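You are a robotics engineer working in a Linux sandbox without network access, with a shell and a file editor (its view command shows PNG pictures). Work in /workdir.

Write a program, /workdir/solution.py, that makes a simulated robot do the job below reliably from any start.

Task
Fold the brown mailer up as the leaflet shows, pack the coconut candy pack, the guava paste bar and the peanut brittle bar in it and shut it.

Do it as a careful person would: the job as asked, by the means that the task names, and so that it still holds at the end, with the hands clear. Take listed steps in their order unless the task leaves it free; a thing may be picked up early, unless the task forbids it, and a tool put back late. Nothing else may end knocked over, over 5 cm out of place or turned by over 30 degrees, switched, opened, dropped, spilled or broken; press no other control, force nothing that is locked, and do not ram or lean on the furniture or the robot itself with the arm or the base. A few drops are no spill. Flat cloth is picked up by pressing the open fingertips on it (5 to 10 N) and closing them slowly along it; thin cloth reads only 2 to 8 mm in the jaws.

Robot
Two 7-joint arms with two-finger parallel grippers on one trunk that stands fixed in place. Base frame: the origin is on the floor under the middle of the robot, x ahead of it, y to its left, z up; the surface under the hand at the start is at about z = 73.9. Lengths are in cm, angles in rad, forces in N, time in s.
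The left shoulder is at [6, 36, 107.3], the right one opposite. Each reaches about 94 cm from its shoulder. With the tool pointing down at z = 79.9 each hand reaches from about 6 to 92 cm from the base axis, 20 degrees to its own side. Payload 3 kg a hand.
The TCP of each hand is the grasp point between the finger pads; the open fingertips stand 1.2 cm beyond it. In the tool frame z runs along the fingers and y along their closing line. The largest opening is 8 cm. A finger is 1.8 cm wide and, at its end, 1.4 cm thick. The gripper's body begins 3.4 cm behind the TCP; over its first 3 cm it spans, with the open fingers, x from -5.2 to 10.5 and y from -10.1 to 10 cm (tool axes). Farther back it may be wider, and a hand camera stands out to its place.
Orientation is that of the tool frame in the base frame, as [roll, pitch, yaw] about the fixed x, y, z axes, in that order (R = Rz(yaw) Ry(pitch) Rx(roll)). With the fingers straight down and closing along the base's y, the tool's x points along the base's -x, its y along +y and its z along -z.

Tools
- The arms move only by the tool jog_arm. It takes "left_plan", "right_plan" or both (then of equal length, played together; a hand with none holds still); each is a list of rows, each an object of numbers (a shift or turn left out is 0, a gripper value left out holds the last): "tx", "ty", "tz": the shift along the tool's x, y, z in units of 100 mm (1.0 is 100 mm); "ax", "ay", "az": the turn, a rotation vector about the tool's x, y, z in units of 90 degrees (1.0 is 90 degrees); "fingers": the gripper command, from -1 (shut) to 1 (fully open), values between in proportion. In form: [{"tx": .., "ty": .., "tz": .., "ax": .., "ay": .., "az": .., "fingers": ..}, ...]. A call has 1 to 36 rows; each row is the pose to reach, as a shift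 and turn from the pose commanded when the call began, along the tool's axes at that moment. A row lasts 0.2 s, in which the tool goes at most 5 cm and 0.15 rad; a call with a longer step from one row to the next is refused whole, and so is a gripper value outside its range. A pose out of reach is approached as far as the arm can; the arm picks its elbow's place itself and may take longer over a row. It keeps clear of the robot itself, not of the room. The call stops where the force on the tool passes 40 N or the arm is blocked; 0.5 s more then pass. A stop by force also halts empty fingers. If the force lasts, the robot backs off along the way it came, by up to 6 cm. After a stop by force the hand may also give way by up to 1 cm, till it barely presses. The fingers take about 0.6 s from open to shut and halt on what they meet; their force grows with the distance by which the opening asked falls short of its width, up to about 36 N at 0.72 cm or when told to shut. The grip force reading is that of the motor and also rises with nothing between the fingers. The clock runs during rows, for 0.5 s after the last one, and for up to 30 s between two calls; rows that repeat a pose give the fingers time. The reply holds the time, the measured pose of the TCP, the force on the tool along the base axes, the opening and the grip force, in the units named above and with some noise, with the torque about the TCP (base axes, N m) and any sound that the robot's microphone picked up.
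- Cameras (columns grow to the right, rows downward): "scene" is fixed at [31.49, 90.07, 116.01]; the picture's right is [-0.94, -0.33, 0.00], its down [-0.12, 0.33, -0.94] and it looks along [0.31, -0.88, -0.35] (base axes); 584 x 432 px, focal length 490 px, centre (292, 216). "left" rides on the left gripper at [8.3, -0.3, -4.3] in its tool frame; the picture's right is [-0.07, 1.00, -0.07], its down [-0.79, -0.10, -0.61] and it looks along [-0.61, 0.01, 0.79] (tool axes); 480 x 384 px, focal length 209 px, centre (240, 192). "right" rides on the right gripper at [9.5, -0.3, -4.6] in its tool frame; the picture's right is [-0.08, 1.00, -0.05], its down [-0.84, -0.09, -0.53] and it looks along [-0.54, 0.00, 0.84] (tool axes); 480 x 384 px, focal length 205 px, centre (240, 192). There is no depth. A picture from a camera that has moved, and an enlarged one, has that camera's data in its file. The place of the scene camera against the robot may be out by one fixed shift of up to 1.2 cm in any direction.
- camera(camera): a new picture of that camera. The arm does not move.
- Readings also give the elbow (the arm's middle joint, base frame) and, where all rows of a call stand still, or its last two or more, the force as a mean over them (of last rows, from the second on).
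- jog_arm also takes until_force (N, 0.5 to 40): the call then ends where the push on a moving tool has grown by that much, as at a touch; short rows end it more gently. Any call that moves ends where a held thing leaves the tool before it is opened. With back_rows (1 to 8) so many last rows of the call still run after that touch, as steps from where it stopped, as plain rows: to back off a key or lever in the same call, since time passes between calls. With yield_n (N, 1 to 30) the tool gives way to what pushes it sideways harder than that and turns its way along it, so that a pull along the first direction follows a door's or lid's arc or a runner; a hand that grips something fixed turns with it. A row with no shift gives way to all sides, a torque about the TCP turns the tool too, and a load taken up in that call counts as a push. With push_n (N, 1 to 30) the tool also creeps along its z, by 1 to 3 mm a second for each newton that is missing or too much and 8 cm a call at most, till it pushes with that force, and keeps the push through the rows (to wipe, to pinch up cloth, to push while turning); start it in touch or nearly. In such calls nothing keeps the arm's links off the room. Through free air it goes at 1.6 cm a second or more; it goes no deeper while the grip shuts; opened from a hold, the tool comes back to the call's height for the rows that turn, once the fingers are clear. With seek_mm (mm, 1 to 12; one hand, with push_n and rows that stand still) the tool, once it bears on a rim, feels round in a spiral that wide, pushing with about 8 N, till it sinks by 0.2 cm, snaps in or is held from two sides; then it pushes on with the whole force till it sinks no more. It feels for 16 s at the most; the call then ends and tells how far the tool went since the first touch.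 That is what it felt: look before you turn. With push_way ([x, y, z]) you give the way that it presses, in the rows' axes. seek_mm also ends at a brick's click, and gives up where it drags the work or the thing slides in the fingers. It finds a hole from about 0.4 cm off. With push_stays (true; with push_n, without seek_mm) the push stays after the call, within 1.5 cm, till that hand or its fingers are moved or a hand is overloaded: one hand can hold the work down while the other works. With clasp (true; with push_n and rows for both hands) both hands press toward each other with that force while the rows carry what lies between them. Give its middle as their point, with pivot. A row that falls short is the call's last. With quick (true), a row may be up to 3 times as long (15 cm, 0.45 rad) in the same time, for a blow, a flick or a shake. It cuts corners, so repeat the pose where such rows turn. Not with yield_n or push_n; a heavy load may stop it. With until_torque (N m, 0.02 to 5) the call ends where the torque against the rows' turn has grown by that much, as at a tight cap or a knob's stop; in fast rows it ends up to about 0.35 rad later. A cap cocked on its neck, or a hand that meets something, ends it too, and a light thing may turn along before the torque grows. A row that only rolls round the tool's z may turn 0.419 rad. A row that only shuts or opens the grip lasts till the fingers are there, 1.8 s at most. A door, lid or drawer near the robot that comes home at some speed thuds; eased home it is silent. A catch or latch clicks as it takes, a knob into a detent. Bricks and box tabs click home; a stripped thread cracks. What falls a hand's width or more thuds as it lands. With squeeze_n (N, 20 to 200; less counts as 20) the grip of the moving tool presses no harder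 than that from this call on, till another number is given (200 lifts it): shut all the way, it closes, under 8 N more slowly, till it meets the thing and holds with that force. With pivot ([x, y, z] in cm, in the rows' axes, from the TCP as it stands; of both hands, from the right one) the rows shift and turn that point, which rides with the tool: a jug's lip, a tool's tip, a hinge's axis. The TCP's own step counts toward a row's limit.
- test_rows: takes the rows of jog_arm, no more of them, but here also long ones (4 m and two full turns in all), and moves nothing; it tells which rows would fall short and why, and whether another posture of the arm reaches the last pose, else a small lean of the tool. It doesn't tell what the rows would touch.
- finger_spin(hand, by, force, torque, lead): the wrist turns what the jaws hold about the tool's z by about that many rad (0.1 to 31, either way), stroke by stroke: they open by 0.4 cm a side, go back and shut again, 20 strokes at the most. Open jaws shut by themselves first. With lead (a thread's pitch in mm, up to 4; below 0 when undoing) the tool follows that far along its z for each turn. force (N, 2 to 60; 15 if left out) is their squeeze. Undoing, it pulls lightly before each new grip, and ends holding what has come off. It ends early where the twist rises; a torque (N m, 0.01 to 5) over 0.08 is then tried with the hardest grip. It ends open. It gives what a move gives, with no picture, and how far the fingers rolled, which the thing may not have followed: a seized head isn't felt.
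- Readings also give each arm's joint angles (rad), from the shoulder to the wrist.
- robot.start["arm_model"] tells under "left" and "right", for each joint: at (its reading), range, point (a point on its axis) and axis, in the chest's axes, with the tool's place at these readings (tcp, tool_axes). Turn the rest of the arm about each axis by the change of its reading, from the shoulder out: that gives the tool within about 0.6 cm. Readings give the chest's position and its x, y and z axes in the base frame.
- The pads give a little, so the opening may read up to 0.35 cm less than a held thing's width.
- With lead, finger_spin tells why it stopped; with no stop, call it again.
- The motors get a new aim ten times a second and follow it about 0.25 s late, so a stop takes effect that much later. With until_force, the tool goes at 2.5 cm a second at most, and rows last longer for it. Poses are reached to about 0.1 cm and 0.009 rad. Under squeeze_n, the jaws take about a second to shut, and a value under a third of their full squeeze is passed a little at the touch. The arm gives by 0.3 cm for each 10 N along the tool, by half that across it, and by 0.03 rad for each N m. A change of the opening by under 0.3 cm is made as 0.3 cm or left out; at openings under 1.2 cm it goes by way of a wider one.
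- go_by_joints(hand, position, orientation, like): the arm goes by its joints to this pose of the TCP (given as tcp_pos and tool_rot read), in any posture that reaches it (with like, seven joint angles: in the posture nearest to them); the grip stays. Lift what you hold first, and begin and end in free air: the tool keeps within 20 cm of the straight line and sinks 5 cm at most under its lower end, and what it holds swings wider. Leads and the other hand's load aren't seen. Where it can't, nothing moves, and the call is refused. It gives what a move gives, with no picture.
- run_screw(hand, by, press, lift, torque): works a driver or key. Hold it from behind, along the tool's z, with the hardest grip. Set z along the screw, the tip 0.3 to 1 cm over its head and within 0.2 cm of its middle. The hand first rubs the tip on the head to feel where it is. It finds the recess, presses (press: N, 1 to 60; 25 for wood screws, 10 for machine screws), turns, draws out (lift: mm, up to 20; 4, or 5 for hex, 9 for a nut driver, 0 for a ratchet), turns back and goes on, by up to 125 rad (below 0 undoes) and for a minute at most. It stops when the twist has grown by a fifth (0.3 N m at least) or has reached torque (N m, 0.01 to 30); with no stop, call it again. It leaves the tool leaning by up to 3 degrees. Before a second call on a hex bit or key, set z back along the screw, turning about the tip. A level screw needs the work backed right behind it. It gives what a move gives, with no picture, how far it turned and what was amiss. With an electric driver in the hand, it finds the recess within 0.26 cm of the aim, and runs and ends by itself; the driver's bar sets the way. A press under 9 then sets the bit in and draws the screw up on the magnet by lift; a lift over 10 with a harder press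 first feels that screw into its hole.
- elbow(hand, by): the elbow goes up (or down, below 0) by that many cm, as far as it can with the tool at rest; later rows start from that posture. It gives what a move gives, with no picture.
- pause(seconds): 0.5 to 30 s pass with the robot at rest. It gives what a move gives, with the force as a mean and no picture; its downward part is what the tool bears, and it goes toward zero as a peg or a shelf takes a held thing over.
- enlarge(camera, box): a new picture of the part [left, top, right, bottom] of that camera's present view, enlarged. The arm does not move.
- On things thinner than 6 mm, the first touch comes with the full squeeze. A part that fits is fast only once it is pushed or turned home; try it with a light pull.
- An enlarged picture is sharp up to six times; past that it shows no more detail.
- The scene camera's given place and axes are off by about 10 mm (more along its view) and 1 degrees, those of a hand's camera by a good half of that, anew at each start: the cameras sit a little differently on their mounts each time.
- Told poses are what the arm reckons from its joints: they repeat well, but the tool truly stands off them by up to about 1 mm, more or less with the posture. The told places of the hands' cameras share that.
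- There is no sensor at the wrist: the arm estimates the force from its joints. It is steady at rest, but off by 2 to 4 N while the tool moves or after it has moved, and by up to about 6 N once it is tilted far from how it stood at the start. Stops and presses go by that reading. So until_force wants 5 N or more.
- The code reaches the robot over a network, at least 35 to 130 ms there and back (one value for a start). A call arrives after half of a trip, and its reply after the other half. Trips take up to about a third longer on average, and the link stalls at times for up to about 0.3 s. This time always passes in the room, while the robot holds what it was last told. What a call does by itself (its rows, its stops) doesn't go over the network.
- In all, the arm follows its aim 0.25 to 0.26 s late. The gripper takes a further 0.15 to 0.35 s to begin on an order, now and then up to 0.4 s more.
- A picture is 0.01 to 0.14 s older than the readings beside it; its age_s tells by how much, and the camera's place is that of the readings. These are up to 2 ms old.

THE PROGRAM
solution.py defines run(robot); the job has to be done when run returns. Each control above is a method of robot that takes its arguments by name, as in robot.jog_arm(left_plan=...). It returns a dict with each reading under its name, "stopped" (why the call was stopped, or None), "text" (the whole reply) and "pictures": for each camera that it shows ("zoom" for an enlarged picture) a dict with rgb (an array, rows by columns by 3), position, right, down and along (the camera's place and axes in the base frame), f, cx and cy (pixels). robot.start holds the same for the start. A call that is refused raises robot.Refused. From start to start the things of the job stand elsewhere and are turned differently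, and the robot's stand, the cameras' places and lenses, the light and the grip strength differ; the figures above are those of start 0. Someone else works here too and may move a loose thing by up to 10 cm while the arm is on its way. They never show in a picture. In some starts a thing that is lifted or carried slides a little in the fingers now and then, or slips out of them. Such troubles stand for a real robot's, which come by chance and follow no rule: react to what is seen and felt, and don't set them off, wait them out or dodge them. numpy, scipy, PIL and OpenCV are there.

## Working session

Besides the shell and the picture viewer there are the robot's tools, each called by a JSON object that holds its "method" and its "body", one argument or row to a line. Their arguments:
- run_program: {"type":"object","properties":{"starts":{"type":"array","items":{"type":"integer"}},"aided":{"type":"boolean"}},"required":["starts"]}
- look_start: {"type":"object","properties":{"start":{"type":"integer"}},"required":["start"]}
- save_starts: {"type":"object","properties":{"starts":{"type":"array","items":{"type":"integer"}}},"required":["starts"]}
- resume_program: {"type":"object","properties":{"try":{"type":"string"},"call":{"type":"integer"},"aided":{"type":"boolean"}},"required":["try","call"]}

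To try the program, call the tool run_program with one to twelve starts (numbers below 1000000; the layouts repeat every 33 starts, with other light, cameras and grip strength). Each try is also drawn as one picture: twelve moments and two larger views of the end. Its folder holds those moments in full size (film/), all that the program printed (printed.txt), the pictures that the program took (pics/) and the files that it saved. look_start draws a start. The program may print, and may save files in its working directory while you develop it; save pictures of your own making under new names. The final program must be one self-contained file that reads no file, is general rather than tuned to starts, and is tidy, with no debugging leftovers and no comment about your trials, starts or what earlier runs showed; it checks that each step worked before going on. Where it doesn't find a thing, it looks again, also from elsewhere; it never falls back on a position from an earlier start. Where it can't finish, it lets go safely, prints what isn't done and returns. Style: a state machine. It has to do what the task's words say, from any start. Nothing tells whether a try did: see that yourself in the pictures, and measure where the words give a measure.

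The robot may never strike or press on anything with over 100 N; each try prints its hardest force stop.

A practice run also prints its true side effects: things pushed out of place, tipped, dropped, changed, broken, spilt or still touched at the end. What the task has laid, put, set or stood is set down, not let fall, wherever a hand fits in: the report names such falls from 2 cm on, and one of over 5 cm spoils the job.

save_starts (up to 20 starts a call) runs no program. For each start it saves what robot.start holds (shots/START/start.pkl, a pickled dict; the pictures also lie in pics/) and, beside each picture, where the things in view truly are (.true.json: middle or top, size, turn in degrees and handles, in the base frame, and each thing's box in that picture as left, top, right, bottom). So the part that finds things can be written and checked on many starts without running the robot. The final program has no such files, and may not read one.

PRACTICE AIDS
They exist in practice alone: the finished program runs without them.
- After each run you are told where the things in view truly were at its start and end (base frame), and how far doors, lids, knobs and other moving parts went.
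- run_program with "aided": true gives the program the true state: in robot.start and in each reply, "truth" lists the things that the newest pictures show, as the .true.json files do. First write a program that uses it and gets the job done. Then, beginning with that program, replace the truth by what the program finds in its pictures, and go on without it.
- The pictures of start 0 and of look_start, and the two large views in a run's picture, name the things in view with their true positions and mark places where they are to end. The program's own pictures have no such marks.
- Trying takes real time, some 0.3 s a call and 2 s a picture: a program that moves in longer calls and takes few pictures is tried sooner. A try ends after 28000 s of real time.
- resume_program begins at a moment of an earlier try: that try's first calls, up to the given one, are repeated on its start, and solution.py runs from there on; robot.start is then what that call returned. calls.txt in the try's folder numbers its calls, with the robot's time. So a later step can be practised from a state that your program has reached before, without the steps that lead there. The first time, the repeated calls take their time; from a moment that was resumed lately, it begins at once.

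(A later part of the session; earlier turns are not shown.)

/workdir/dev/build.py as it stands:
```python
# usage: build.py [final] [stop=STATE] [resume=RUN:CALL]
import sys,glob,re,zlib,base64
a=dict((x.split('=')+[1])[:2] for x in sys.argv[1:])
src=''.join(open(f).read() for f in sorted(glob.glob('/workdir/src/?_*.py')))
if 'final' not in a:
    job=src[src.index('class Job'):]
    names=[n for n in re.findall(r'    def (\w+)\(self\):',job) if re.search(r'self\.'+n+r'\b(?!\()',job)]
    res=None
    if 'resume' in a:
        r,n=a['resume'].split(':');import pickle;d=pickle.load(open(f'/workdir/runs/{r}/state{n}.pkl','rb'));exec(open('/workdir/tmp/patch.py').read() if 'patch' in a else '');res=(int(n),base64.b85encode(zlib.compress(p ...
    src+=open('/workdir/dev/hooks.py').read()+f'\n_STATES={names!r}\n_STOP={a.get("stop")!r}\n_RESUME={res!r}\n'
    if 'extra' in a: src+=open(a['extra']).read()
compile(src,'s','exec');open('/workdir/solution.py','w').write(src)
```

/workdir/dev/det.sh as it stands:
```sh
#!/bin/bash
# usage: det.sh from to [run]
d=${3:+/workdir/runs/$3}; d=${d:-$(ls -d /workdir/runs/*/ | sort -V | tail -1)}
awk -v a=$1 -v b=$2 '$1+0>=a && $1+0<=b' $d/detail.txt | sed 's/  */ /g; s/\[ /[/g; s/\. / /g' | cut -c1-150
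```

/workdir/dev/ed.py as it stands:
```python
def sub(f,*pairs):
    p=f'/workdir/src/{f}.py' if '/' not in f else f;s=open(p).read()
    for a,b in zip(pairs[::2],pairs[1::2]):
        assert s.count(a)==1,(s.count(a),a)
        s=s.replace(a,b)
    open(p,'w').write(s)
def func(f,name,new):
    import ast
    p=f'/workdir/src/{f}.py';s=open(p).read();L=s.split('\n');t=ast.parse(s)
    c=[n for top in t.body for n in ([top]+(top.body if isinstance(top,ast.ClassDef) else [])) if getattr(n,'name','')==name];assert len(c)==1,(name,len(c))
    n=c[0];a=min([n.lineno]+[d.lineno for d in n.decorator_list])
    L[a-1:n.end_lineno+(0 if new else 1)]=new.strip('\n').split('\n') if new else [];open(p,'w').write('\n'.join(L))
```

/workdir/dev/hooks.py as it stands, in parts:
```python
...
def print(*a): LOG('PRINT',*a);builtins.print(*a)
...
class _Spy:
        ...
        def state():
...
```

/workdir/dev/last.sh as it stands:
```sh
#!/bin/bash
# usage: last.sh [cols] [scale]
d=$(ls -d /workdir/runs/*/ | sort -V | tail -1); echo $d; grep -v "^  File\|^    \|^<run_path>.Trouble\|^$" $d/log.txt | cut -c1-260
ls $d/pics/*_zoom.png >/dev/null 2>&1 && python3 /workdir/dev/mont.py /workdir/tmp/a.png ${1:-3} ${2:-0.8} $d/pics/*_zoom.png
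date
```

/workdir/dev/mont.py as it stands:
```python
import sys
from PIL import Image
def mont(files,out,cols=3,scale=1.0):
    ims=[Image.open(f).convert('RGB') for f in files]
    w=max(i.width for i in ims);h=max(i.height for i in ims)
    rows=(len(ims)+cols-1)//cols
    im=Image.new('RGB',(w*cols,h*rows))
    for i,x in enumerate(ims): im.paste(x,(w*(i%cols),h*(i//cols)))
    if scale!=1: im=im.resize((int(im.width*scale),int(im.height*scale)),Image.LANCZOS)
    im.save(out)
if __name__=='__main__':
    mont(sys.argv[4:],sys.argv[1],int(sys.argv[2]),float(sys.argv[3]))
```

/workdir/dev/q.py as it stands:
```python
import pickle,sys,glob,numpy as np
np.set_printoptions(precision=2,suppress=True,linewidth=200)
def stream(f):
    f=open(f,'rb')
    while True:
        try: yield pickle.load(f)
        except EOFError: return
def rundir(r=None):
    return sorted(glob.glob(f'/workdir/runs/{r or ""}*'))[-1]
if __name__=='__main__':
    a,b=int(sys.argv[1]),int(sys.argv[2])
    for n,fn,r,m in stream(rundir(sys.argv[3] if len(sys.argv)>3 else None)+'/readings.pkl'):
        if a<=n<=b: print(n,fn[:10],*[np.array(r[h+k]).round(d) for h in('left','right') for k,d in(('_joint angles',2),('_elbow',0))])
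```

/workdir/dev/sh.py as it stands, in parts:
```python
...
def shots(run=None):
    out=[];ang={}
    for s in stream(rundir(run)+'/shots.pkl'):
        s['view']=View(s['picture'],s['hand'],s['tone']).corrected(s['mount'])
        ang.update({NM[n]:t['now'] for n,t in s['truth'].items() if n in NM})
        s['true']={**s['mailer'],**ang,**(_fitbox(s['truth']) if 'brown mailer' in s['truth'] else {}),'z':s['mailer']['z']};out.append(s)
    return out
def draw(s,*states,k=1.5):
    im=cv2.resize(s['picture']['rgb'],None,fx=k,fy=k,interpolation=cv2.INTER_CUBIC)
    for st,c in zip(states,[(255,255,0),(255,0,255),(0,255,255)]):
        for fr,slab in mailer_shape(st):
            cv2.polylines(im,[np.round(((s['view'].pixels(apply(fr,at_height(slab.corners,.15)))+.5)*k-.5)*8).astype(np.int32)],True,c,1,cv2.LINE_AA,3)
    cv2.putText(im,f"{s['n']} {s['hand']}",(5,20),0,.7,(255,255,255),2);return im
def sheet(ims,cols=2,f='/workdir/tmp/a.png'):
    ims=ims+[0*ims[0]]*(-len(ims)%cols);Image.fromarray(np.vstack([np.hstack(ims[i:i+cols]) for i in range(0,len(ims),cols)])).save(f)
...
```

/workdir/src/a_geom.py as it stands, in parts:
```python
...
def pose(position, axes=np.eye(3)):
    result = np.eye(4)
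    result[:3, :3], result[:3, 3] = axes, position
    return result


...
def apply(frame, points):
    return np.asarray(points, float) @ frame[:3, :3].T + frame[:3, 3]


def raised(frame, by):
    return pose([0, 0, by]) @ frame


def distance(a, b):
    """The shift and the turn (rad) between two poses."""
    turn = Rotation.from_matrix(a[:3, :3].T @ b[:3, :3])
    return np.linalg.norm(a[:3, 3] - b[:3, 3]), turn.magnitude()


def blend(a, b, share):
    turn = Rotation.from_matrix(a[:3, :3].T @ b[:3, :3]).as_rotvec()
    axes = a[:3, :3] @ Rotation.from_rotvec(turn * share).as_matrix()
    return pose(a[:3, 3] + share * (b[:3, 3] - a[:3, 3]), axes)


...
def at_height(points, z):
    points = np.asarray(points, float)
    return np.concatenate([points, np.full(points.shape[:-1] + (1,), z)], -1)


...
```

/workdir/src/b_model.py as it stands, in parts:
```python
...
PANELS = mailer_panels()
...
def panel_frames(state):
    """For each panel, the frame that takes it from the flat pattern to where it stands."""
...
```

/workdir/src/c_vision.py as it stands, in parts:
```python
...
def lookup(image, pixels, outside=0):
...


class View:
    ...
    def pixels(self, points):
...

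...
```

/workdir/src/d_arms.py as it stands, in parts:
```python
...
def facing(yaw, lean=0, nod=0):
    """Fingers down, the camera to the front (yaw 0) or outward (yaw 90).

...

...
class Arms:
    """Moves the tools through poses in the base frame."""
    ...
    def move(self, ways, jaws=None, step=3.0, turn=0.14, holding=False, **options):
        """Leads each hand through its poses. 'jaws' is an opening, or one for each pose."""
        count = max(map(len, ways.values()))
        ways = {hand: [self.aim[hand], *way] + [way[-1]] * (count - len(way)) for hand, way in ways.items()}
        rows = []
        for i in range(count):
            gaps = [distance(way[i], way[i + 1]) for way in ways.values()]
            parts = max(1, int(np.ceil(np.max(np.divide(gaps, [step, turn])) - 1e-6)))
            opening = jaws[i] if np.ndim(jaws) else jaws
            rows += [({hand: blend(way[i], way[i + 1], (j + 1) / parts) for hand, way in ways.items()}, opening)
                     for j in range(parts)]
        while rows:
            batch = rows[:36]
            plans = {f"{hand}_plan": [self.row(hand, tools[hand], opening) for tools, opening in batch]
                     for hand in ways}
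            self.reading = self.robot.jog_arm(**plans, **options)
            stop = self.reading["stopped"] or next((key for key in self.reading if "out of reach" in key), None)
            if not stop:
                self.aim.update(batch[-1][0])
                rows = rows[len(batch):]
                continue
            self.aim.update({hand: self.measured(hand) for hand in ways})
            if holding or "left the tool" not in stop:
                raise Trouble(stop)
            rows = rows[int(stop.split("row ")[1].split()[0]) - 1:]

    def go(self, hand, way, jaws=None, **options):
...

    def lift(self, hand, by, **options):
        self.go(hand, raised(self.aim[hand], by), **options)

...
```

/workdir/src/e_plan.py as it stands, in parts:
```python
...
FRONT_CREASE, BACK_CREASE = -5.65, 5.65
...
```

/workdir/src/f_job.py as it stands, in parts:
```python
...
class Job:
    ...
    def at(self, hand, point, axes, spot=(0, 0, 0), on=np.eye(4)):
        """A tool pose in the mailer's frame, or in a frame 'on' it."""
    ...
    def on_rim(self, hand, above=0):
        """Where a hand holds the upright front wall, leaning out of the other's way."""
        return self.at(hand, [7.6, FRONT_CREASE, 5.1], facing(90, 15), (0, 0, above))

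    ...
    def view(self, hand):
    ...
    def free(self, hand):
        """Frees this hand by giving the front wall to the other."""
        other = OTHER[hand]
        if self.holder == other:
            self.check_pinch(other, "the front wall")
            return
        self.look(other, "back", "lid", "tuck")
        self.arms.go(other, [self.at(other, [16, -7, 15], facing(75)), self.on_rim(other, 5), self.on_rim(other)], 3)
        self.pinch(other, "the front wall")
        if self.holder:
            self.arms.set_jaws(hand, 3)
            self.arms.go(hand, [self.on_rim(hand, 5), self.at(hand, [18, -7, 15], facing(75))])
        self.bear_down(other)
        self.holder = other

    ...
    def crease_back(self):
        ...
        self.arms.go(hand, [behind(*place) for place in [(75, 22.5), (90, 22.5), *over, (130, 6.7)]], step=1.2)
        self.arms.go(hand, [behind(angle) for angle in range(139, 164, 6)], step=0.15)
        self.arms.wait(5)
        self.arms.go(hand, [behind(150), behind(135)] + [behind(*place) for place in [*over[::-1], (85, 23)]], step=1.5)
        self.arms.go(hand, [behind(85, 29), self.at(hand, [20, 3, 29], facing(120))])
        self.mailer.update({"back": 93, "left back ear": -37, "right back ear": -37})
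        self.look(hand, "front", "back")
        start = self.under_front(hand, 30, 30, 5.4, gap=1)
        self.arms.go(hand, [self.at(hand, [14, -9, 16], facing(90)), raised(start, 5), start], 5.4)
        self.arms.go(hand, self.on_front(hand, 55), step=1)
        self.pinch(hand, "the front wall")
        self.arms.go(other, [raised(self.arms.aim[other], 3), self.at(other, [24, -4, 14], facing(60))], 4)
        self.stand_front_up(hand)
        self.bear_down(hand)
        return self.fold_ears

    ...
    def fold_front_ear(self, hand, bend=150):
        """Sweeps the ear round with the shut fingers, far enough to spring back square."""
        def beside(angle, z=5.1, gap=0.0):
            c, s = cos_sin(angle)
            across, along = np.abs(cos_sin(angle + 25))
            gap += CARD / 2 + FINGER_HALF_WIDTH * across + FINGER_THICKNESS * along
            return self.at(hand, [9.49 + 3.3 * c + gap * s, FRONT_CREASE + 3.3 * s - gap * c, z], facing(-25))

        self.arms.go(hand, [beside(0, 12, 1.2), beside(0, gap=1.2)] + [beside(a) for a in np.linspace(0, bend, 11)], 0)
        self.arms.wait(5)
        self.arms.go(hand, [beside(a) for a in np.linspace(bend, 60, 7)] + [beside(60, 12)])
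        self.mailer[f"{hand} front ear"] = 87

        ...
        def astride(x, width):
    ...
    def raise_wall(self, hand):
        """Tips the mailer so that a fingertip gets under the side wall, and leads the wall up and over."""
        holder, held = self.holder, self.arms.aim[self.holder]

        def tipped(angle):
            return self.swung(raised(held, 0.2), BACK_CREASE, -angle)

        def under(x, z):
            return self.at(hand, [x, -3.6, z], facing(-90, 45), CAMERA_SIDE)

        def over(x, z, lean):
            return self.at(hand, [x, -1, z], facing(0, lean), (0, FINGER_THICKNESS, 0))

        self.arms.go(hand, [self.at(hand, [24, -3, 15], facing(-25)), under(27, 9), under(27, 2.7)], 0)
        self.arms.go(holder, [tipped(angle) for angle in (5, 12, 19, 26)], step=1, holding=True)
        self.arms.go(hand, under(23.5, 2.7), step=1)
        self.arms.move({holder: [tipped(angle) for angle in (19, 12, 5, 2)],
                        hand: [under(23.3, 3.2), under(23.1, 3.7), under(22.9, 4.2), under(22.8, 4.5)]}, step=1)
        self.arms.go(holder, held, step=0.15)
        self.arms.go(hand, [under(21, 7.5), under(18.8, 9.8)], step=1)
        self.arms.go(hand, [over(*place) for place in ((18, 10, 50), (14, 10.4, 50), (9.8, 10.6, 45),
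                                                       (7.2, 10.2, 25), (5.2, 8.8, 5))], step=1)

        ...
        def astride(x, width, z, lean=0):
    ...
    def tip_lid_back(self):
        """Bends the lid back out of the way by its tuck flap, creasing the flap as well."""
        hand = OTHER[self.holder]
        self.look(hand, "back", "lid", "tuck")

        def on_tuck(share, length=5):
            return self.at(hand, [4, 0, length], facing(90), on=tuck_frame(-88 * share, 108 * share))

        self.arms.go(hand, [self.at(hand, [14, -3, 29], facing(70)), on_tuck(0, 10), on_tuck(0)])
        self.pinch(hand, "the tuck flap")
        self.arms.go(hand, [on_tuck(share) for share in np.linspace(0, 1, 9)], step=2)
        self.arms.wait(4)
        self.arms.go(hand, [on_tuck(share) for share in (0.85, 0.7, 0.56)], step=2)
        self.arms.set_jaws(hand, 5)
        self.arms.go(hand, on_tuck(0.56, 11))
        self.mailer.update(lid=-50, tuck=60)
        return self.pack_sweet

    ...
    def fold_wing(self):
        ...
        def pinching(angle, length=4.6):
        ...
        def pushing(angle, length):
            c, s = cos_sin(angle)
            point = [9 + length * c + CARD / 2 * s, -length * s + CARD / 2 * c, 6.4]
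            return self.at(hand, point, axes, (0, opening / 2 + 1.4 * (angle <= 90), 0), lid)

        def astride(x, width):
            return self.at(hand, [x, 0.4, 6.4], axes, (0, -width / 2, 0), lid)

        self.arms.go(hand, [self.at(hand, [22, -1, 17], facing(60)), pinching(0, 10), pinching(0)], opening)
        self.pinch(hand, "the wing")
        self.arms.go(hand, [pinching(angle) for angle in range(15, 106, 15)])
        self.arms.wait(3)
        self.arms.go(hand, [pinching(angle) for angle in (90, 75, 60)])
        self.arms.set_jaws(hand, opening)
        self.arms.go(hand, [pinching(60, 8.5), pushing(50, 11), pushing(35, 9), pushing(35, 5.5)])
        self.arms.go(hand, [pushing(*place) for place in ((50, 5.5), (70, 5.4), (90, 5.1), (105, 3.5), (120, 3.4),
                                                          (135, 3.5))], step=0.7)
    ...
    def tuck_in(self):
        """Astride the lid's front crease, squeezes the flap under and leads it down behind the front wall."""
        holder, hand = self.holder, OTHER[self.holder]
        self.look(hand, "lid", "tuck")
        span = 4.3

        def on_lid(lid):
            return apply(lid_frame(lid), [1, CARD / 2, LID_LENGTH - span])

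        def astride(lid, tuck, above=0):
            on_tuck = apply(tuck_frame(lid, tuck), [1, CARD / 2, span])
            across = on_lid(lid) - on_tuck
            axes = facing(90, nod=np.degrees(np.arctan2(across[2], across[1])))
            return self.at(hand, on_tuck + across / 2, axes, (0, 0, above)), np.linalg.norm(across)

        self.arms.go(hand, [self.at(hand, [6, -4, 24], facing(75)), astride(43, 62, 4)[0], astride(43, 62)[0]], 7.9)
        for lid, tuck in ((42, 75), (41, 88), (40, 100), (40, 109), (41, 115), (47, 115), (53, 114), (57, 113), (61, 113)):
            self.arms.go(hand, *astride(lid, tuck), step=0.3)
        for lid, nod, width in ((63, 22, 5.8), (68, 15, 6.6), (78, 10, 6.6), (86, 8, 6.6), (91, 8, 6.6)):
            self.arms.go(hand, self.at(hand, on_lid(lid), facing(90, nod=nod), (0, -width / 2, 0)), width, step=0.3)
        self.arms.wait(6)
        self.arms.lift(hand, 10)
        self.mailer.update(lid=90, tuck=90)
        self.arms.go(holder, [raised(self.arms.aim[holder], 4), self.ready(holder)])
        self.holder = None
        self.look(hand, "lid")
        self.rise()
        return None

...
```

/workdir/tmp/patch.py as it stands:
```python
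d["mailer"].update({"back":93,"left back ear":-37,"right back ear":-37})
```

```bash
cd /workdir && python3 - <<'E'
import sys;sys.path.insert(0,'dev')
from ed import *
sub('src/d_arms.py',"""'jaws' is an opening, or one for each pose.\"\"\"""","""'jaws' and 'step' hold for all poses or are given for each.\"\"\"""",
"""            parts = max(1, int(np.ceil(np.max(np.divide(gaps, [step, turn])) - 1e-6)))
            opening = jaws[i] if np.ndim(jaws) else jaws
""","""            opening, stride = (value[i] if np.ndim(value) else value for value in (jaws, step))
            parts = max(1, int(np.ceil(np.max(np.divide(gaps, [stride, turn])) - 1e-6)))
""","""    def lift(self, hand""","""    def approach(self, hand, way, jaws=None, **options):
        \"\"\"Goes briskly, but slowly on the last leg, where the fingers come near the work.\"\"\"
        self.go(hand, way, jaws, step=[3.0] * (len(way) - 1) + [0.6], **options)

    def lift(self, hand""")
sub('src/f_job.py',"[7.6, FRONT_CREASE, 5.1]","[6.8, FRONT_CREASE, 5.1]",
"self.arms.go(other, [self.at(other, [16, -7, 15], facing(75)), self.on_rim(other, 5), self.on_rim(other)], 3)",
"self.arms.approach(other, [self.at(other, [16, -7, 15], facing(75)), self.on_rim(other, 5),\n                                   self.on_rim(other)], 3)",
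"""self.arms.go(hand, [beside(0, 12, 1.2), beside(0, gap=1.2)] + [beside(a) for a in np.linspace(0, bend, 11)], 0)""",
"""self.arms.approach(hand, [beside(0, 10, 1.2), beside(0, gap=1.2)], 0)
        self.arms.go(hand, [beside(angle) for angle in np.linspace(0, bend, 16)])""",
"under(27, 9), under(27, 2.7)], 0)","under(27, 9), under(27, 1.8)], 0)","under(23.5, 2.7)","under(23.5, 1.8)",
"self.arms.go(hand, [self.at(hand, [14, -3, 29], facing(70)), on_tuck(0, 10), on_tuck(0)])","self.arms.approach(hand, [self.at(hand, [14, -3, 29], facing(70)), on_tuck(0, 10), on_tuck(0)])",
"self.arms.go(hand, [self.at(hand, [22, -1, 17], facing(60)), pinching(0, 10), pinching(0)], opening)","self.arms.approach(hand, [self.at(hand, [22, -1, 17], facing(60)), pinching(0, 10), pinching(0)], opening)",
"self.arms.go(hand, [self.at(hand, [6, -4, 24], facing(75)), astride(43, 62, 4)[0], astride(43, 62)[0]], 7.9)","self.arms.approach(hand, [self.at(hand, [6, -4, 24], facing(75)), astride(43, 62, 4)[0], astride(43, 62)[0]], 7.9)",
"self.arms.go(hand, [self.at(hand, [14, -9, 16], facing(90)), raised(start, 5), start], 5.4)","self.arms.approach(hand, [self.at(hand, [14, -9, 16], facing(90)), raised(start, 5), start], 5.4)")
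E
python3 dev/build.py resume=084_start6:175
```

```text
(no output)
```

{"method": "resume_program", "body": {
  "try": "084_start6",
  "call": 175,
  "aided": true
}}

```text
start 6: the program ran to its end; ended at 429 s after 44 calls; force stops 1, the hardest at 40 N; side effects: sweets box front is still touched; sweets box flap is still touched; picture: runs/085_start6/film.png
truly, at the start (base frame, cm): brown mailer middle [41.4, -2.8, 74.3], turned -110.0 degrees; coconut candy pack middle [46.5, 42.3, 75.0]; brown mailer inside top [41.8, -3.0, 74.5], turned -110.0 degrees; guava paste bar middle [44.9, -30.5, 75.0], turned -99.0 degrees; peanut brittle bar middle [66.4, -28.1, 75.0], turned 175.0 degrees; brown mailer right lid wing middle [54.8, -20.0, 74.3], turned to 0.0 degrees (shut 90.0, open 0.0); brown mailer left wall top middle [47.5, 13.8, 74.3], turned to 0.0 degrees (shut 90.0, open 0.0); brown mailer left inner wall middle [48.9, 17.5, 74.3], turned to 0.0 degrees (shut 90.0, open 0.0); brown mailer right back ear middle [45.9, -17.3, 74.3], turned to 0.0 degrees (shut 90.0, open 0.0); brown mailer left outer wall middle [46.1, 9.9, 74.3], turned to -0.0 degrees (shut 90.0, open 0.0); brown mailer left back ear middle [54.2, 5.2, 74.3], turned to 0.0 degrees (shut 90.0, open 0.0); brown mailer right inner wall middle [33.9, -23.2, 74.3], turned to 0.0 degrees (shut 90.0, open 0.0); brown mailer right wall top middle [35.3, -19.4, 74.3], turned to 0.0 degrees (shut 90.0, open 0.0); brown mailer left front ear middle [36.9, 11.7, 74.3], turned to -0.0 degrees (shut 90.0, open 0.0); brown mailer left lid wing middle [62.8, 1.5, 74.3], turned to 0.0 degrees (shut 90.0, open 0.0); brown mailer right outer wall middle [36.7, -15.6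, 74.3], turned to -0.0 degrees (shut 90.0, open 0.0)
truly, at the end (base frame, cm): brown mailer middle [38.2, -3.7, 74.3], turned -90.0 degrees; brown mailer inside top [38.6, -3.7, 74.5], turned -90.0 degrees; guava paste bar middle [45.0, -41.0, 75.0], turned -114.0 degrees; peanut brittle bar middle [66.4, -28.1, 75.0], turned 175.0 degrees; brown mailer tuck flap middle [46.0, -3.7, 96.0], turned to 10.5 degrees (shut 90.0, open 0.0); brown mailer left wall top middle [38.3, 5.8, 81.9], turned to 88.2 degrees (shut 90.0, open 0.0); brown mailer left inner wall middle [38.3, 5.5, 78.2], turned to 91.3 degrees (shut 90.0, open 0.0); brown mailer left outer wall middle [38.3, 6.2, 78.1], turned to 89.6 degrees (shut 90.0, open 0.0); brown mailer front wall middle [32.6, -3.7, 78.1], turned to 89.9 degrees (shut 90.0, open 0.0); brown mailer left back ear middle [41.6, 5.8, 78.1], turned to 89.5 degrees (shut 90.0, open 0.0); brown mailer lid middle [45.2, -3.7, 87.2], turned to -6.2 degrees (shut 90.0, open 0.0); brown mailer back wall middle [44.1, -3.7, 78.1], turned to 87.0 degrees (shut 90.0, open 0.0); brown mailer right lid wing middle [45.1, -15.2, 87.2], turned to 0.3 degrees (shut 90.0, open 0.0); brown mailer left lid wing middle [45.2, 7.8, 87.2], turned to 1.2 degrees (shut 90.0, open 0.0); brown mailer right front ear middle [35.1, -13.2, 78.0], turned to 89.5 degrees (shut 90.0, open 0.0); brown mailer right inner wall middle [38.2, -12.8, 78.2], turned to 90.3 degrees (shut 90.0, open 0.0)
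truly, parts that move: brown mailer right lid wing turns from 90 (shut) to 0 (open) degrees: 0 at the start, 0 to 0.4 on the way, 0.3 at the end; brown mailer left wall top turns from 90 (shut) to 0 (open) degrees: 0 at the start, 0 to 89.3 on the way, 88.2 at the end; brown mailer left inner wall turns from 90 (shut) to 0 (open) degrees: 0 at the start, 0 to 120.4 on the way, 91.3 at the end; brown mailer right back ear turns from 90 (shut) to 0 (open) degrees: 0 at the start, -37.5 to 152 on the way, 89.8 at the end; brown mailer left outer wall turns from 90 (shut) to 0 (open) degrees: -0 at the start, -0.1 to 90.4 on the way, 89.6 at the end; brown mailer left back ear turns from 90 (shut) to 0 (open) degrees: 0 at the start, 0 to 89.5 on the way, 89.5 at the end; brown mailer right inner wall turns from 90 (shut) to 0 (open) degrees: 0 at the start, 0 to 117.4 on the way, 90.3 at the end; brown mailer right wall top turns from 90 (shut) to 0 (open) degrees: 0 at the start, -0.1 to 99.4 on the way, 89.1 at the end
```

```bash
cd /workdir && bash dev/last.sh
```

```text
/workdir/runs/085_start6/
fold_wall #175 t0   
   fit#177l 110 0.76 [-0.05 -0.16 -0.1 0.2] -> [0.02 0.03 -0.1 0.2] back=90 lid=-2 tuck=0 | BW=88 FW=90 LFE=90 LLW=1 LWT=88 RBE=89 RFE=87 off0.06,0.009
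   fit#185r 139 0.69 [0.04 0.12 -0.1 0.2] -> [-0.18 0.08 -0.1 -0.0] front=87 back=89 lid=1 | LBE=90 LIW=91 LOW=90 off0.12,0.004
   ! 207 roll_wall {'heard': 'click, click'}
tip_lid_back #213 t417 BW=89 RFE=90 RIW=90 ROW=90 RWT=89 [-0.17 0.01 -0.1 0.1] {'gap': (16.8, 193), 'seat_wall': 30}
   fit#215r 117 0.68 [-0.20 0.01 -0.1 0.1] -> [-0.05 0.02 -0.1 -0.1] back=90 lid=-0 tuck=0 |  off0.10,0.008
   ! 219 tip_lid_back {'stopped': 'stopped in row 4 (left hand): the force on the tool passed its limit at 40 N (the readings are from after the stop); the commanded pose is now the measured one'}
   TROUBLE 219 tip_lid_back>go>move stopped in row 4 (left hand): the force on the tool passed its limit at 40 N (the readings are from after the stop); the commanded pose is now the measured one BW=87 lid=-6 TF=11
work [ 38  -4 -90] [ 34.95  -3.5  -90.  ] left
END #219 t429 real217  
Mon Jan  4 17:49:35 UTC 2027
```

```bash
cd /workdir && bash dev/det.sh 213 219 | cut -c1-160; grep -n "def lidback\|def lid_back\|def tipback\|def openlid" -A14 dev/lib2.py dev/e2*.py dev/e3*.py | cut -c1-220 | head -60; grep -n "^def " dev/lib2.py | tr '\n' ' '
```

```text
213 seat_wall lF[-1 -3 11] R[12.9 -4 14.9]F[0 -2 -3]w3.02 g24@4.7/4.9 q3:0.6,0.5 BW=89 [-0.17 0.01 -0.1 0.1]
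214 look lF[0 -1 5] R[18 -3.1 20.9]F[-1 -3 -1]w8.0 g30@4.3/4.9 q3:0.6,0.2 [-0.20 0.01 -0.1 0.1]
216 tip_lid_back lF[0 -2 7] R[4 5.8 23.6]F[-1 -2 -1]w8.0 g21@3.9/4.9 q3:0.6,0.3 [-0.05 0.02 -0.1 -0.1]
217 pinch lF[0 -2 8] R[4.1 5.8 23.6]F[-1 -2 -1]w1.3 g21@3.9/4.9 q3:0.6,0.3 [-0.03 0.02 -0.1 -0.1]
218 pinch lF[1 -1 4] R[4.1 5.8 23.6]F[-1 -2 -1]w0.29 g21@3.9/4.9 q3:0.6,0.3 [-0.03 0.02 -0.1 -0.1]
219 tip_lid_back lF[1 1 -1] R[4 8 23.4]F[-2 -1 -2]w0.29 g22@3.9/4.9 q3:0.6,0.3 BW=87 lid=-6 TF=11 [-0.10 0.20 -0.1 0.1]
dev/lib2.py:261:def lidback(A,h):
dev/lib2.py-262-    K=lambda l,t,r=5:HF(A,h,TUCK(l,t),[4,0,r],yaw(90))
dev/lib2.py-263-    A.go(h,[A.H(h,[14,-6,20],yaw(30)),A.H(h,[14,-6,28],yaw(70)),K(0,0,10),K(0,0)],8);A.rep('at',[h])
dev/lib2.py-264-    A.go(h,[A.cmd[h]]*6,(8,1.3));A.go(h,[A.cmd[h]],0);A.rep('pinch '+tq(A,h))
dev/lib2.py-265-    for a in (.25,.5,.75,1):
dev/lib2.py-266-        A.go(h,[K(-88*b,108*b) for b in (a-.125,a)],step=2);A.rep(f'{a} '+tq(A,h))
dev/lib2.py-267-    A.wait(4);A.snap((0,5,8),20)
dev/lib2.py-268-    A.go(h,[K(-88*b,108*b) for b in (.85,.7,.56)],step=2);A.rep('back')
dev/lib2.py-269-    A.go(h,[A.cmd[h]],5);A.go(h,K(-49,60,11));A.rep('rest',[])
dev/lib2.py-270-def palm(A,h):
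dev/lib2.py-271-    G=lambda z:A.H(h,[9.5,-1,z],yaw(0))
dev/lib2.py-272-    A.go(h,[A.H(h,[14,0,25],yaw(45)),G(10),G(3.8)],3)
dev/lib2.py-273-    for z in (3.3,3.1,2.9,2.7): A.go(h,G(z),step=.15);A.rep(f'palm{z}',[h])
dev/lib2.py-274-    A.up(h,7);A.rep('off',[]);wt(A,h)
dev/lib2.py-275-def HOLD(A,h,z=4.9): return A.H(h,[7.6,-5.65,z],rot(Y_,15)@yaw(90))
1:def tq(A,h): return f"w{A.last[h+'_width']} T{(A.B[:3,:3].T@A.last[h+'_torque']).round(2)}" 2:def scoop(A): 11:def flip(A,hold=10): 23:def fear(A,h,a,r=3.3,z=4.6,off=0): 26:def frontear(A,h,amax=150,hold=5): 29:def backear(A,h,hold=5): 36:def about(A,T,p,axis,deg): 38:def side(A,h): 48:def roll(A,h): 55:def park(A,h,c,ang,to,ang2): 61:def nudge(A,h): 66:def U_(A,h,x,z): return A.H(h,[x,-3.6,z],rot(Y_,45)@yaw(-90),(.86,0,1.2)) 67:def precrease(A,h): 75:def side2(A,h): 81:def wt(A,h): 86:def survey(A): 91:def toplane(p,uv,z): 94:def edge(P,z): 108:def overbend(A,amax=165): 120:def hold_side(A,h): 124:def overback(A,h,amax=160): 133:def overfront(A,h,amax=160): 142:def overback(A,h,amax=163): 151:def letgo(A,h): 153:def repinch(A,h): 162:def fear(A,h,a,r=3.3,z=5.1,off=0,psi=-25): 165:def backear(A,h,hold=5): 172:def side(A,h): 182:def roll(A,h): 189:def backear(A,h,hold=5,amax=155): 199:def side(A,h): 209:def backear(A,h,hold=5,wc=2.2): 226:def handover(A,h): 230:def side(A,h,rigid=False): 241:def roll(A,h): 251:def LID(l): return pose([0,5.65,7.65],rot(X_,l)) 252:def TUCK(l,t): return LID(l)@pose([0,0,10.97],rot(X_,t)) 253:def HF(A,h,F,p,R,local=(0,0,1.2)): 255:def seat(A,h): 261:def lidback(A,h): 270:def palm(A,h): 275:def HOLD(A,h,z=4.9): return A.H(h,[7.6,-5.65,z],rot(Y_,15)@yaw(90)) 276:def retilt(A,h): 278:def pack(A,h,name,c,ang,k): 289:def seat(A,h): 295:def wing(A,h,lam=-50,wc=1.3,hold=5): 311:def handover(A,h): 315:def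 palm(A,h): 320:def wing(A,h,lam=-50,wc=1.3,hold=5): 340:def wing(A,h,lam=-50,wc=1.3,hold=5): 361:def pack(A,h,name,c,ang,k): 373:def shut(A,h): 390:def clamp(A,o): 393:def shut(A,h): 406:def shut(A,h): 420:def shut(A,h): 438:def tuckin(A,h,r=4.3): 
```

```bash
cd /workdir && python3 dev/q.py 216 219; cat > tmp/x1.py <<'E'
_mv=Arms.move
def _move(self,ways,*a,**k):
    if self.robot.n==218:
        for h,w in ways.items():
            for T in w[:4]:
                A=self.aim[h];n=int(distance(A,T)[0]/.6)+1
                for i in range(n): _mv(self,{h:[blend(A,T,(i+1)/n)]},*a,**k)
            for st in (1,2,3):
                _mv(self,{h:w[:4][::-1]},step=st);_mv(self,{h:w[:4]},step=st)
            return _mv(self,{h:w[4:]},*a,**k)
    return _mv(self,ways,*a,**k)
Arms.move=_move
E
python3 dev/build.py resume=085_start6:213 extra=tmp/x1.py
```

```text
216 tip_lid_ba [ 0.32  0.3   0.62  2.7   0.67 -0.01 -1.35] [ 19.  27. 136.] [ 0.38 -0.12  0.26  2.43  0.05  0.83 -0.96] [  9. -32. 140.]
217 pinch [ 0.32  0.3   0.62  2.7   0.67 -0.01 -1.35] [ 19.  27. 136.] [ 0.38 -0.12  0.26  2.43  0.05  0.83 -0.96] [  9. -32. 140.]
218 pinch [ 0.31  0.3   0.62  2.7   0.67 -0.01 -1.35] [ 19.  27. 136.] [ 0.38 -0.12  0.26  2.43  0.05  0.83 -0.96] [  9. -32. 140.]
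219 tip_lid_ba [ 0.31  0.29  0.62  2.71  0.67 -0.01 -1.35] [ 19.  27. 136.] [ 0.36 -0.08  0.26  2.4   0.    0.79 -0.95] [ 10. -32. 140.]
```

{"method": "resume_program", "body": {
  "try": "085_start6",
  "call": 213,
  "aided": true
}}

```text
start 6: the program ran to its end; ended at 533 s after 72 calls; force stops 0; side effects: sweets box front is still touched; picture: runs/086_start6/film.png
truly, at the start (base frame, cm): brown mailer middle [41.4, -2.8, 74.3], turned -110.0 degrees; coconut candy pack middle [46.5, 42.3, 75.0]; brown mailer inside top [41.8, -3.0, 74.5], turned -110.0 degrees; guava paste bar middle [44.9, -30.5, 75.0], turned -99.0 degrees; peanut brittle bar middle [66.4, -28.1, 75.0], turned 175.0 degrees; brown mailer right lid wing middle [54.8, -20.0, 74.3], turned to 0.0 degrees (shut 90.0, open 0.0); brown mailer left wall top middle [47.5, 13.8, 74.3], turned to 0.0 degrees (shut 90.0, open 0.0); brown mailer left inner wall middle [48.9, 17.5, 74.3], turned to 0.0 degrees (shut 90.0, open 0.0); brown mailer right back ear middle [45.9, -17.3, 74.3], turned to 0.0 degrees (shut 90.0, open 0.0); brown mailer left outer wall middle [46.1, 9.9, 74.3], turned to -0.0 degrees (shut 90.0, open 0.0); brown mailer left back ear middle [54.2, 5.2, 74.3], turned to 0.0 degrees (shut 90.0, open 0.0); brown mailer right inner wall middle [33.9, -23.2, 74.3], turned to 0.0 degrees (shut 90.0, open 0.0); brown mailer right wall top middle [35.3, -19.4, 74.3], turned to 0.0 degrees (shut 90.0, open 0.0); brown mailer left front ear middle [36.9, 11.7, 74.3], turned to -0.0 degrees (shut 90.0, open 0.0); brown mailer left lid wing middle [62.8, 1.5, 74.3], turned to 0.0 degrees (shut 90.0, open 0.0); brown mailer right outer wall middle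 [36.7, -15.6, 74.3], turned to -0.0 degrees (shut 90.0, open 0.0)
truly, at the end (base frame, cm): brown mailer middle [37.9, -3.7, 74.3], turned -90.0 degrees; coconut candy pack middle [38.0, -1.9, 75.4]; brown mailer inside top [38.3, -3.7, 74.5], turned -90.0 degrees; guava paste bar middle [36.9, -25.0, 75.0], turned -91.0 degrees; peanut brittle bar middle [66.4, -28.1, 75.0], turned 175.0 degrees; brown mailer left wall top middle [38.0, 5.8, 81.8], turned to 87.7 degrees (shut 90.0, open 0.0); brown mailer left inner wall middle [38.0, 5.4, 78.2], turned to 91.7 degrees (shut 90.0, open 0.0); brown mailer left outer wall middle [38.0, 6.1, 78.1], turned to 89.6 degrees (shut 90.0, open 0.0); brown mailer front wall middle [32.3, -3.7, 78.0], turned to 90.3 degrees (shut 90.0, open 0.0); brown mailer right wall top middle [37.9, -13.2, 81.8], turned to 88.9 degrees (shut 90.0, open 0.0); brown mailer right outer wall middle [37.9, -13.6, 78.1], turned to 89.6 degrees (shut 90.0, open 0.0); brown mailer back wall middle [43.6, -3.7, 78.1], turned to 89.4 degrees (shut 90.0, open 0.0); brown mailer right inner wall middle [37.9, -12.8, 78.1], turned to 90.5 degrees (shut 90.0, open 0.0); brown mailer right back ear middle [41.1, -13.2, 78.0], turned to 89.5 degrees (shut 90.0, open 0.0); brown mailer right lid wing middle [47.9, -15.2, 85.2], turned to 0.3 degrees (shut 90.0, open 0.0); brown mailer left lid wing middle [47.9, 7.8, 85.3], turned to 1.2 degrees (shut 90.0, open 0.0)
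truly, parts that move: brown mailer right lid wing turns from 90 (shut) to 0 (open) degrees: 0 at the start, 0 to 0.3 on the way, 0.3 at the end; brown mailer left wall top turns from 90 (shut) to 0 (open) degrees: 0 at the start, 0 to 88.3 on the way, 87.7 at the end; brown mailer left inner wall turns from 90 (shut) to 0 (open) degrees: 0 at the start, 0 to 91.7 on the way, 91.7 at the end; brown mailer right back ear turns from 90 (shut) to 0 (open) degrees: 0 at the start, 0 to 90.3 on the way, 89.5 at the end; brown mailer left outer wall turns from 90 (shut) to 0 (open) degrees: -0 at the start, -0 to 89.7 on the way, 89.6 at the end; brown mailer left back ear turns from 90 (shut) to 0 (open) degrees: 0 at the start, 0 to 89.5 on the way, 89.5 at the end; brown mailer right inner wall turns from 90 (shut) to 0 (open) degrees: 0 at the start, 0 to 117.4 on the way, 90.5 at the end; brown mailer right wall top turns from 90 (shut) to 0 (open) degrees: 0 at the start, 0 to 99.4 on the way, 88.9 at the end
```

```bash
cd /workdir && bash dev/last.sh; bash dev/det.sh 216 245 | cut -c1-160
```

```text
/workdir/runs/086_start6/
tip_lid_back #213 t0   
   fit#215r 126 0.73 [-0.20 0.01 -0.1 0.1] -> [-0.05 0.01 -0.1 -0.1] back=91 lid=-1 tuck=0 | BW=89 FW=91 LBE=90 LFE=90 LIW=91 LOW=90 LWT=88 RFE=90 RWT=89 off0.08,0.008
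pack_sweet #242 t458 lid=-49 RIW=90 TF=61 [-0.05 0.01 -0.1 -0.1] 
   fit#244r 93 0.54 [-0.05 0.01 -0.1 -0.1] -> [-0.08 0.05 -0.1 0.2] back=90 lid=-48 tuck=60 |  off0.06,0.005
   fit#252l 138 0.75 [-0.06 -0.08 -0.1 0.2] -> [0.04 0.03 -0.1 0.1] lid=-49 tuck=60 | RBE=90 ROW=90 
pack_sweet #265 t504  [0.03 0.03 -0.1 0.1] {'gap': (12.7, 263)}
   fit#267l 140 0.74 [-0.04 0.06 -0.1 -0.0] -> [0.18 0.00 -0.1 -0.3] back=89 lid=-48 tuck=57 | lid=-51 off0.13,0.003
   fit#275r 110 0.64 [0.21 -0.03 -0.1 -0.1] -> [-0.10 0.03 -0.1 0.1] lid=-47 tuck=57 |  off0.21,0.007
   ! 285 pack_sweet {'stopped': 'stopped in row 14 (right hand): the held thing left the tool; the commanded pose is now the measured one'}
   TROUBLE 285 pack_sweet>go>_move>move stopped in row 14 (right hand): the held thing left the tool; the commanded pose is now the measured one 
work [ 38  -4 -90] [ 34.95  -3.5  -90.  ] left
END #285 t533 real395  {'look': 16}
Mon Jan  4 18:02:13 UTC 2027
216 tip_lid_back lF[0 0 6] R[4 5.7 23.6]F[-1 -2 -1]w8.0 g21@3.9/4.9 q3:0.6,0.3 [-0.05 0.01 -0.1 -0.1]
217 pinch lF[0 -1 6] R[4 5.8 23.6]F[0 -2 -2]w1.3 g21@3.9/4.9 q3:0.6,0.3 [-0.02 0.01 -0.1 -0.1]
218 pinch lF[-1 -2 7] R[4.1 5.8 23.6]F[0 -2 -2]w0.29 g21@3.9/4.9 q3:0.6,0.3 [-0.05 0.01 -0.1 -0.1]
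219 tip_lid_back lF[-1 -2 7] R[4.1 5.8 23.6]F[0 -2 -2]w0.29 g21@3.9/4.9 q3:0.6,0.3 [-0.05 0.01 -0.1 -0.1]
220 tip_lid_back lF[-1 0 3] R[4 6.2 23.6]F[-1 -3 0]w0.29 g21@3.9/4.9 q3:0.6,0.3 lid=-2 TF=2 [-0.07 0.08 -0.1 0.3]
221 tip_lid_back lF[-3 -3 10] R[4 6.7 23.6]F[2 -4 1]w0.29 g21@3.9/4.9 q3:0.6,0.3 TF=4 [-0.07 0.09 -0.1 0.0]
222 tip_lid_back lF[0 1 4] R[4 7.1 23.5]F[-2 -4 1]w0.29 g21@3.9/4.9 q3:0.6,0.3 BW=88 lid=-4 TF=6 [-0.05 0.08 -0.1 -0.2]
223 tip_lid_back lF[0 1 4] R[4 7.6 23.5]F[-3 -5 2]w0.29 g22@3.9/4.9 q3:0.6,0.3 TF=9 [-0.05 0.08 -0.1 -0.2]
224 tip_lid_back lF[0 1 4] R[4 8 23.4]F[-1 -5 2]w0.29 g22@3.9/4.9 q3:0.6,0.3 BW=86 lid=-6 TF=11 [-0.05 0.08 -0.1 -0.2]
225 tip_lid_back lF[-1 0 7] R[4 8.5 23.3]F[-1 -4 6]w0.29 g22@3.9/4.9 q3:0.6,0.3 lid=-8 TF=14 [-0.07 0.12 -0.1 0.1]
226 tip_lid_back lF[0 1 3] R[4 9 23.2]F[0 -3 6]w0.29 g22@3.9/4.9 q3:0.6,0.3 lid=-10 TF=17 [-0.07 0.12 -0.1 0.1]
227 tip_lid_back lF[0 1 4] R[4 9.4 23.1]F[0 -3 5]w0.29 g22@3.9/4.9 q3:0.6,0.3 BW=85 lid=-12 TF=20 [-0.07 0.12 -0.1 0.1]
228 tip_lid_back lF[-1 0 6] R[4 9.9 22.9]F[1 -3 8]w0.29 g23@3.9/4.9 q3:0.6,0.3 lid=-14 TF=24 [-0.07 0.12 -0.1 0.1]
229 tip_lid_back lF[0 1 3] R[4 10.2 22.7]F[0 -3 9]w0.29 g23@3.9/4.9 q3:0.6,0.3 lid=-17 TF=27 [-0.07 0.12 -0.1 0.1]
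230 tip_lid_back lF[-1 -1 8] R[4 10.7 22.5]F[2 -3 8]w0.29 g23@3.9/4.9 q3:0.6,0.2 lid=-20 TF=32 [-0.07 0.12 -0.1 0.1]
231 tip_lid_back lF[-2 -1 8] R[4 11.2 22.2]F[0 -3 6]w0.29 g23@3.9/4.9 q3:0.6,0.2 lid=-23 TF=35 [-0.07 0.12 -0.1 0.1]
232 tip_lid_back lF[-1 0 4] R[4 5.8 23.6]F[1 1 -1]w0.29 g21@3.9/4.9 q3:0.6,0.3 BW=91 lid=-3 TF=2 [-0.05 0.08 -0.1 -0.2]
233 tip_lid_back lF[-2 -2 10] R[4 11.1 22.1]F[1 -2 8]w0.29 g23@3.9/4.9 q3:0.6,0.3 BW=86 lid=-26 TF=36 [-0.07 0.12 -0.1 0.1]
234 tip_lid_back lF[-2 -1 4] R[4.1 5.8 23.6]F[0 1 -1]w0.29 g21@3.9/4.9 q3:0.6,0.3 BW=91 lid=-3 TF=3 [-0.05 0.02 -0.1 -0.4]
235 tip_lid_back lF[-2 -3 9] R[4 11.1 22.1]F[0 -3 7]w0.29 g23@3.9/4.9 q3:0.6,0.3 BW=86 lid=-26 TF=36 [-0.07 0.09 -0.1 0.0]
236 tip_lid_back lF[-2 -3 9] R[4 5.8 23.6]F[0 2 -2]w0.29 g21@3.9/4.9 q3:0.6,0.3 BW=91 lid=-3 TF=3 [-0.05 0.02 -0.1 -0.4]
237 tip_lid_back lF[0 1 1] R[4 11.1 22.1]F[-2 -3 7]w0.29 g23@3.9/4.9 q3:0.6,0.3 BW=86 lid=-26 TF=36 [-0.07 0.09 -0.1 0.0]
238 tip_lid_back lF[-2 -1 4] R[4.1 15 12.8]F[0 1 4]w0.29 g22@3.9/4.2 q3:0.6,0.1 BW=88 lid=-86 RBE=90 TF=108 [-0.10 -0.02 -0.1 -0.3]
239 tip_lid_back lF[-1 -4 10] rF[3 -1 3] g22@3.9/4.2 q3:0.6,0.1 [-0.05 -0.07 -0.1 -0.3]
240 tip_lid_back lF[0 -2 6] R[4.1 13.1 19.6]F[1 -1 -2]w0.29 g24@4.2/4.9 q3:0.6,0.3 lid=-50 TF=61 [-0.05 -0.02 -0.1 -0.2]
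241 tip_lid_back lF[3 -1 4] R[4.1 13.1 19.7]F[1 -2 -2]w5.05 g24@4.2/4.9 q3:0.6,0.3 [-0.05 -0.02 -0.1 -0.2]
242 tip_lid_back lF[0 -3 8] R[4.1 12 25.6]F[-1 -1 -2]w5.05 g24@3.9/4.9 q3:0.6,0.3 [-0.05 0.01 -0.1 -0.1]
243 look lF[2 -1 4] R[18 -3 21.]F[-1 -2 -1]w8.0 g30@4.3/4.9 q3:0.6,0.2 [-0.05 0.01 -0.1 -0.1]
245 free lF[3 -2 5] R[6.7 -5.7 5.1]F[-1 -2 1]w2.99 g18@4.9/4.9 q3:0.6,1.0 [-0.11 0.04 -0.1 0.3]
```

```bash
cd /workdir && cat > dev/tv3.py <<'E'
import sys;sys.path.insert(0,'dev')
from sh import *
np.set_printoptions(precision=2,suppress=True,linewidth=220)
def contrast(view,state,name):
    P=PANELS[name];fr=panel_frames(state)[name];s=P.slab
    free=s.normals@P.outward[:2]>-.9
    pts=np.concatenate([s.rim[free]+d*s.normals[free][:,::-1]*[-1,1] for d in(-.27,0,.27)]);n=np.tile(s.normals[free],(3,1))
    w=apply(fr,at_height(pts,.15));k=w[:,2]-state['z']>1.0
    a=view.pixels(w);b=view.pixels(apply(fr,at_height(pts+.1*n[:,::-1]*[-1,1],.15)));o=(b-a)[:,::-1]*[1,-1];o/=np.linalg.norm(o,axis=1,keepdims=True)
    prof=lookup(view.light,a[:,None]+o[:,None]*np.array([-2.,-1,0,1,2])[:,None])
    return np.minimum(np.ptp(prof,axis=1),.25)[k].mean()
for run in sys.argv[1:]:
  for s in shots(run):
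    if 'look' not in s['fn']: continue
    h=s['hand'];t=s['true']
    for e in(f'{h} front ear',f'{h} back ear',f'{h} wing'):
        if t.get(e,0)<30 or ('ear' in e and t.get(f'{h} wall',0)>30): continue
        A=np.arange(20,130,3);c=np.array([contrast(s['view'],{**t,e:a},e) for a in A])
        print(run,s['n'],e,round(t[e]),A[c.argmax()],c.max().round(2),'2nd',c[abs(A-A[c.argmax()])>10].max().round(2),'med',np.median(c).round(2))
E
python3 dev/tv3.py 083 084 085; python3 - <<'E'
import sys;sys.path.insert(0,'/workdir/dev')
from sh import *
S=[s for s in shots('084') if s['n'] in(147,177)]+[s for s in shots('086') if s['n'] in(244,267)]
sheet([draw(s,k=1.3) for s in S])
E
```

```text
083 123 right front ear 87 89 0.23 2nd 0.17 med 0.09
084 123 right front ear 87 92 0.17 2nd 0.14 med 0.07
084 123 right back ear 87 89 0.2 2nd 0.13 med 0.08
084 147 left front ear 88 89 0.22 2nd 0.15 med 0.12
084 177 left front ear 88 116 0.16 2nd 0.12 med 0.08
085 185 right front ear 87 83 0.22 2nd 0.09 med 0.07
085 185 right back ear 89 86 0.22 2nd 0.17 med 0.09
085 215 right front ear 90 113 0.15 2nd 0.11 med 0.08
085 215 right back ear 89 110 0.14 2nd 0.14 med 0.07
```

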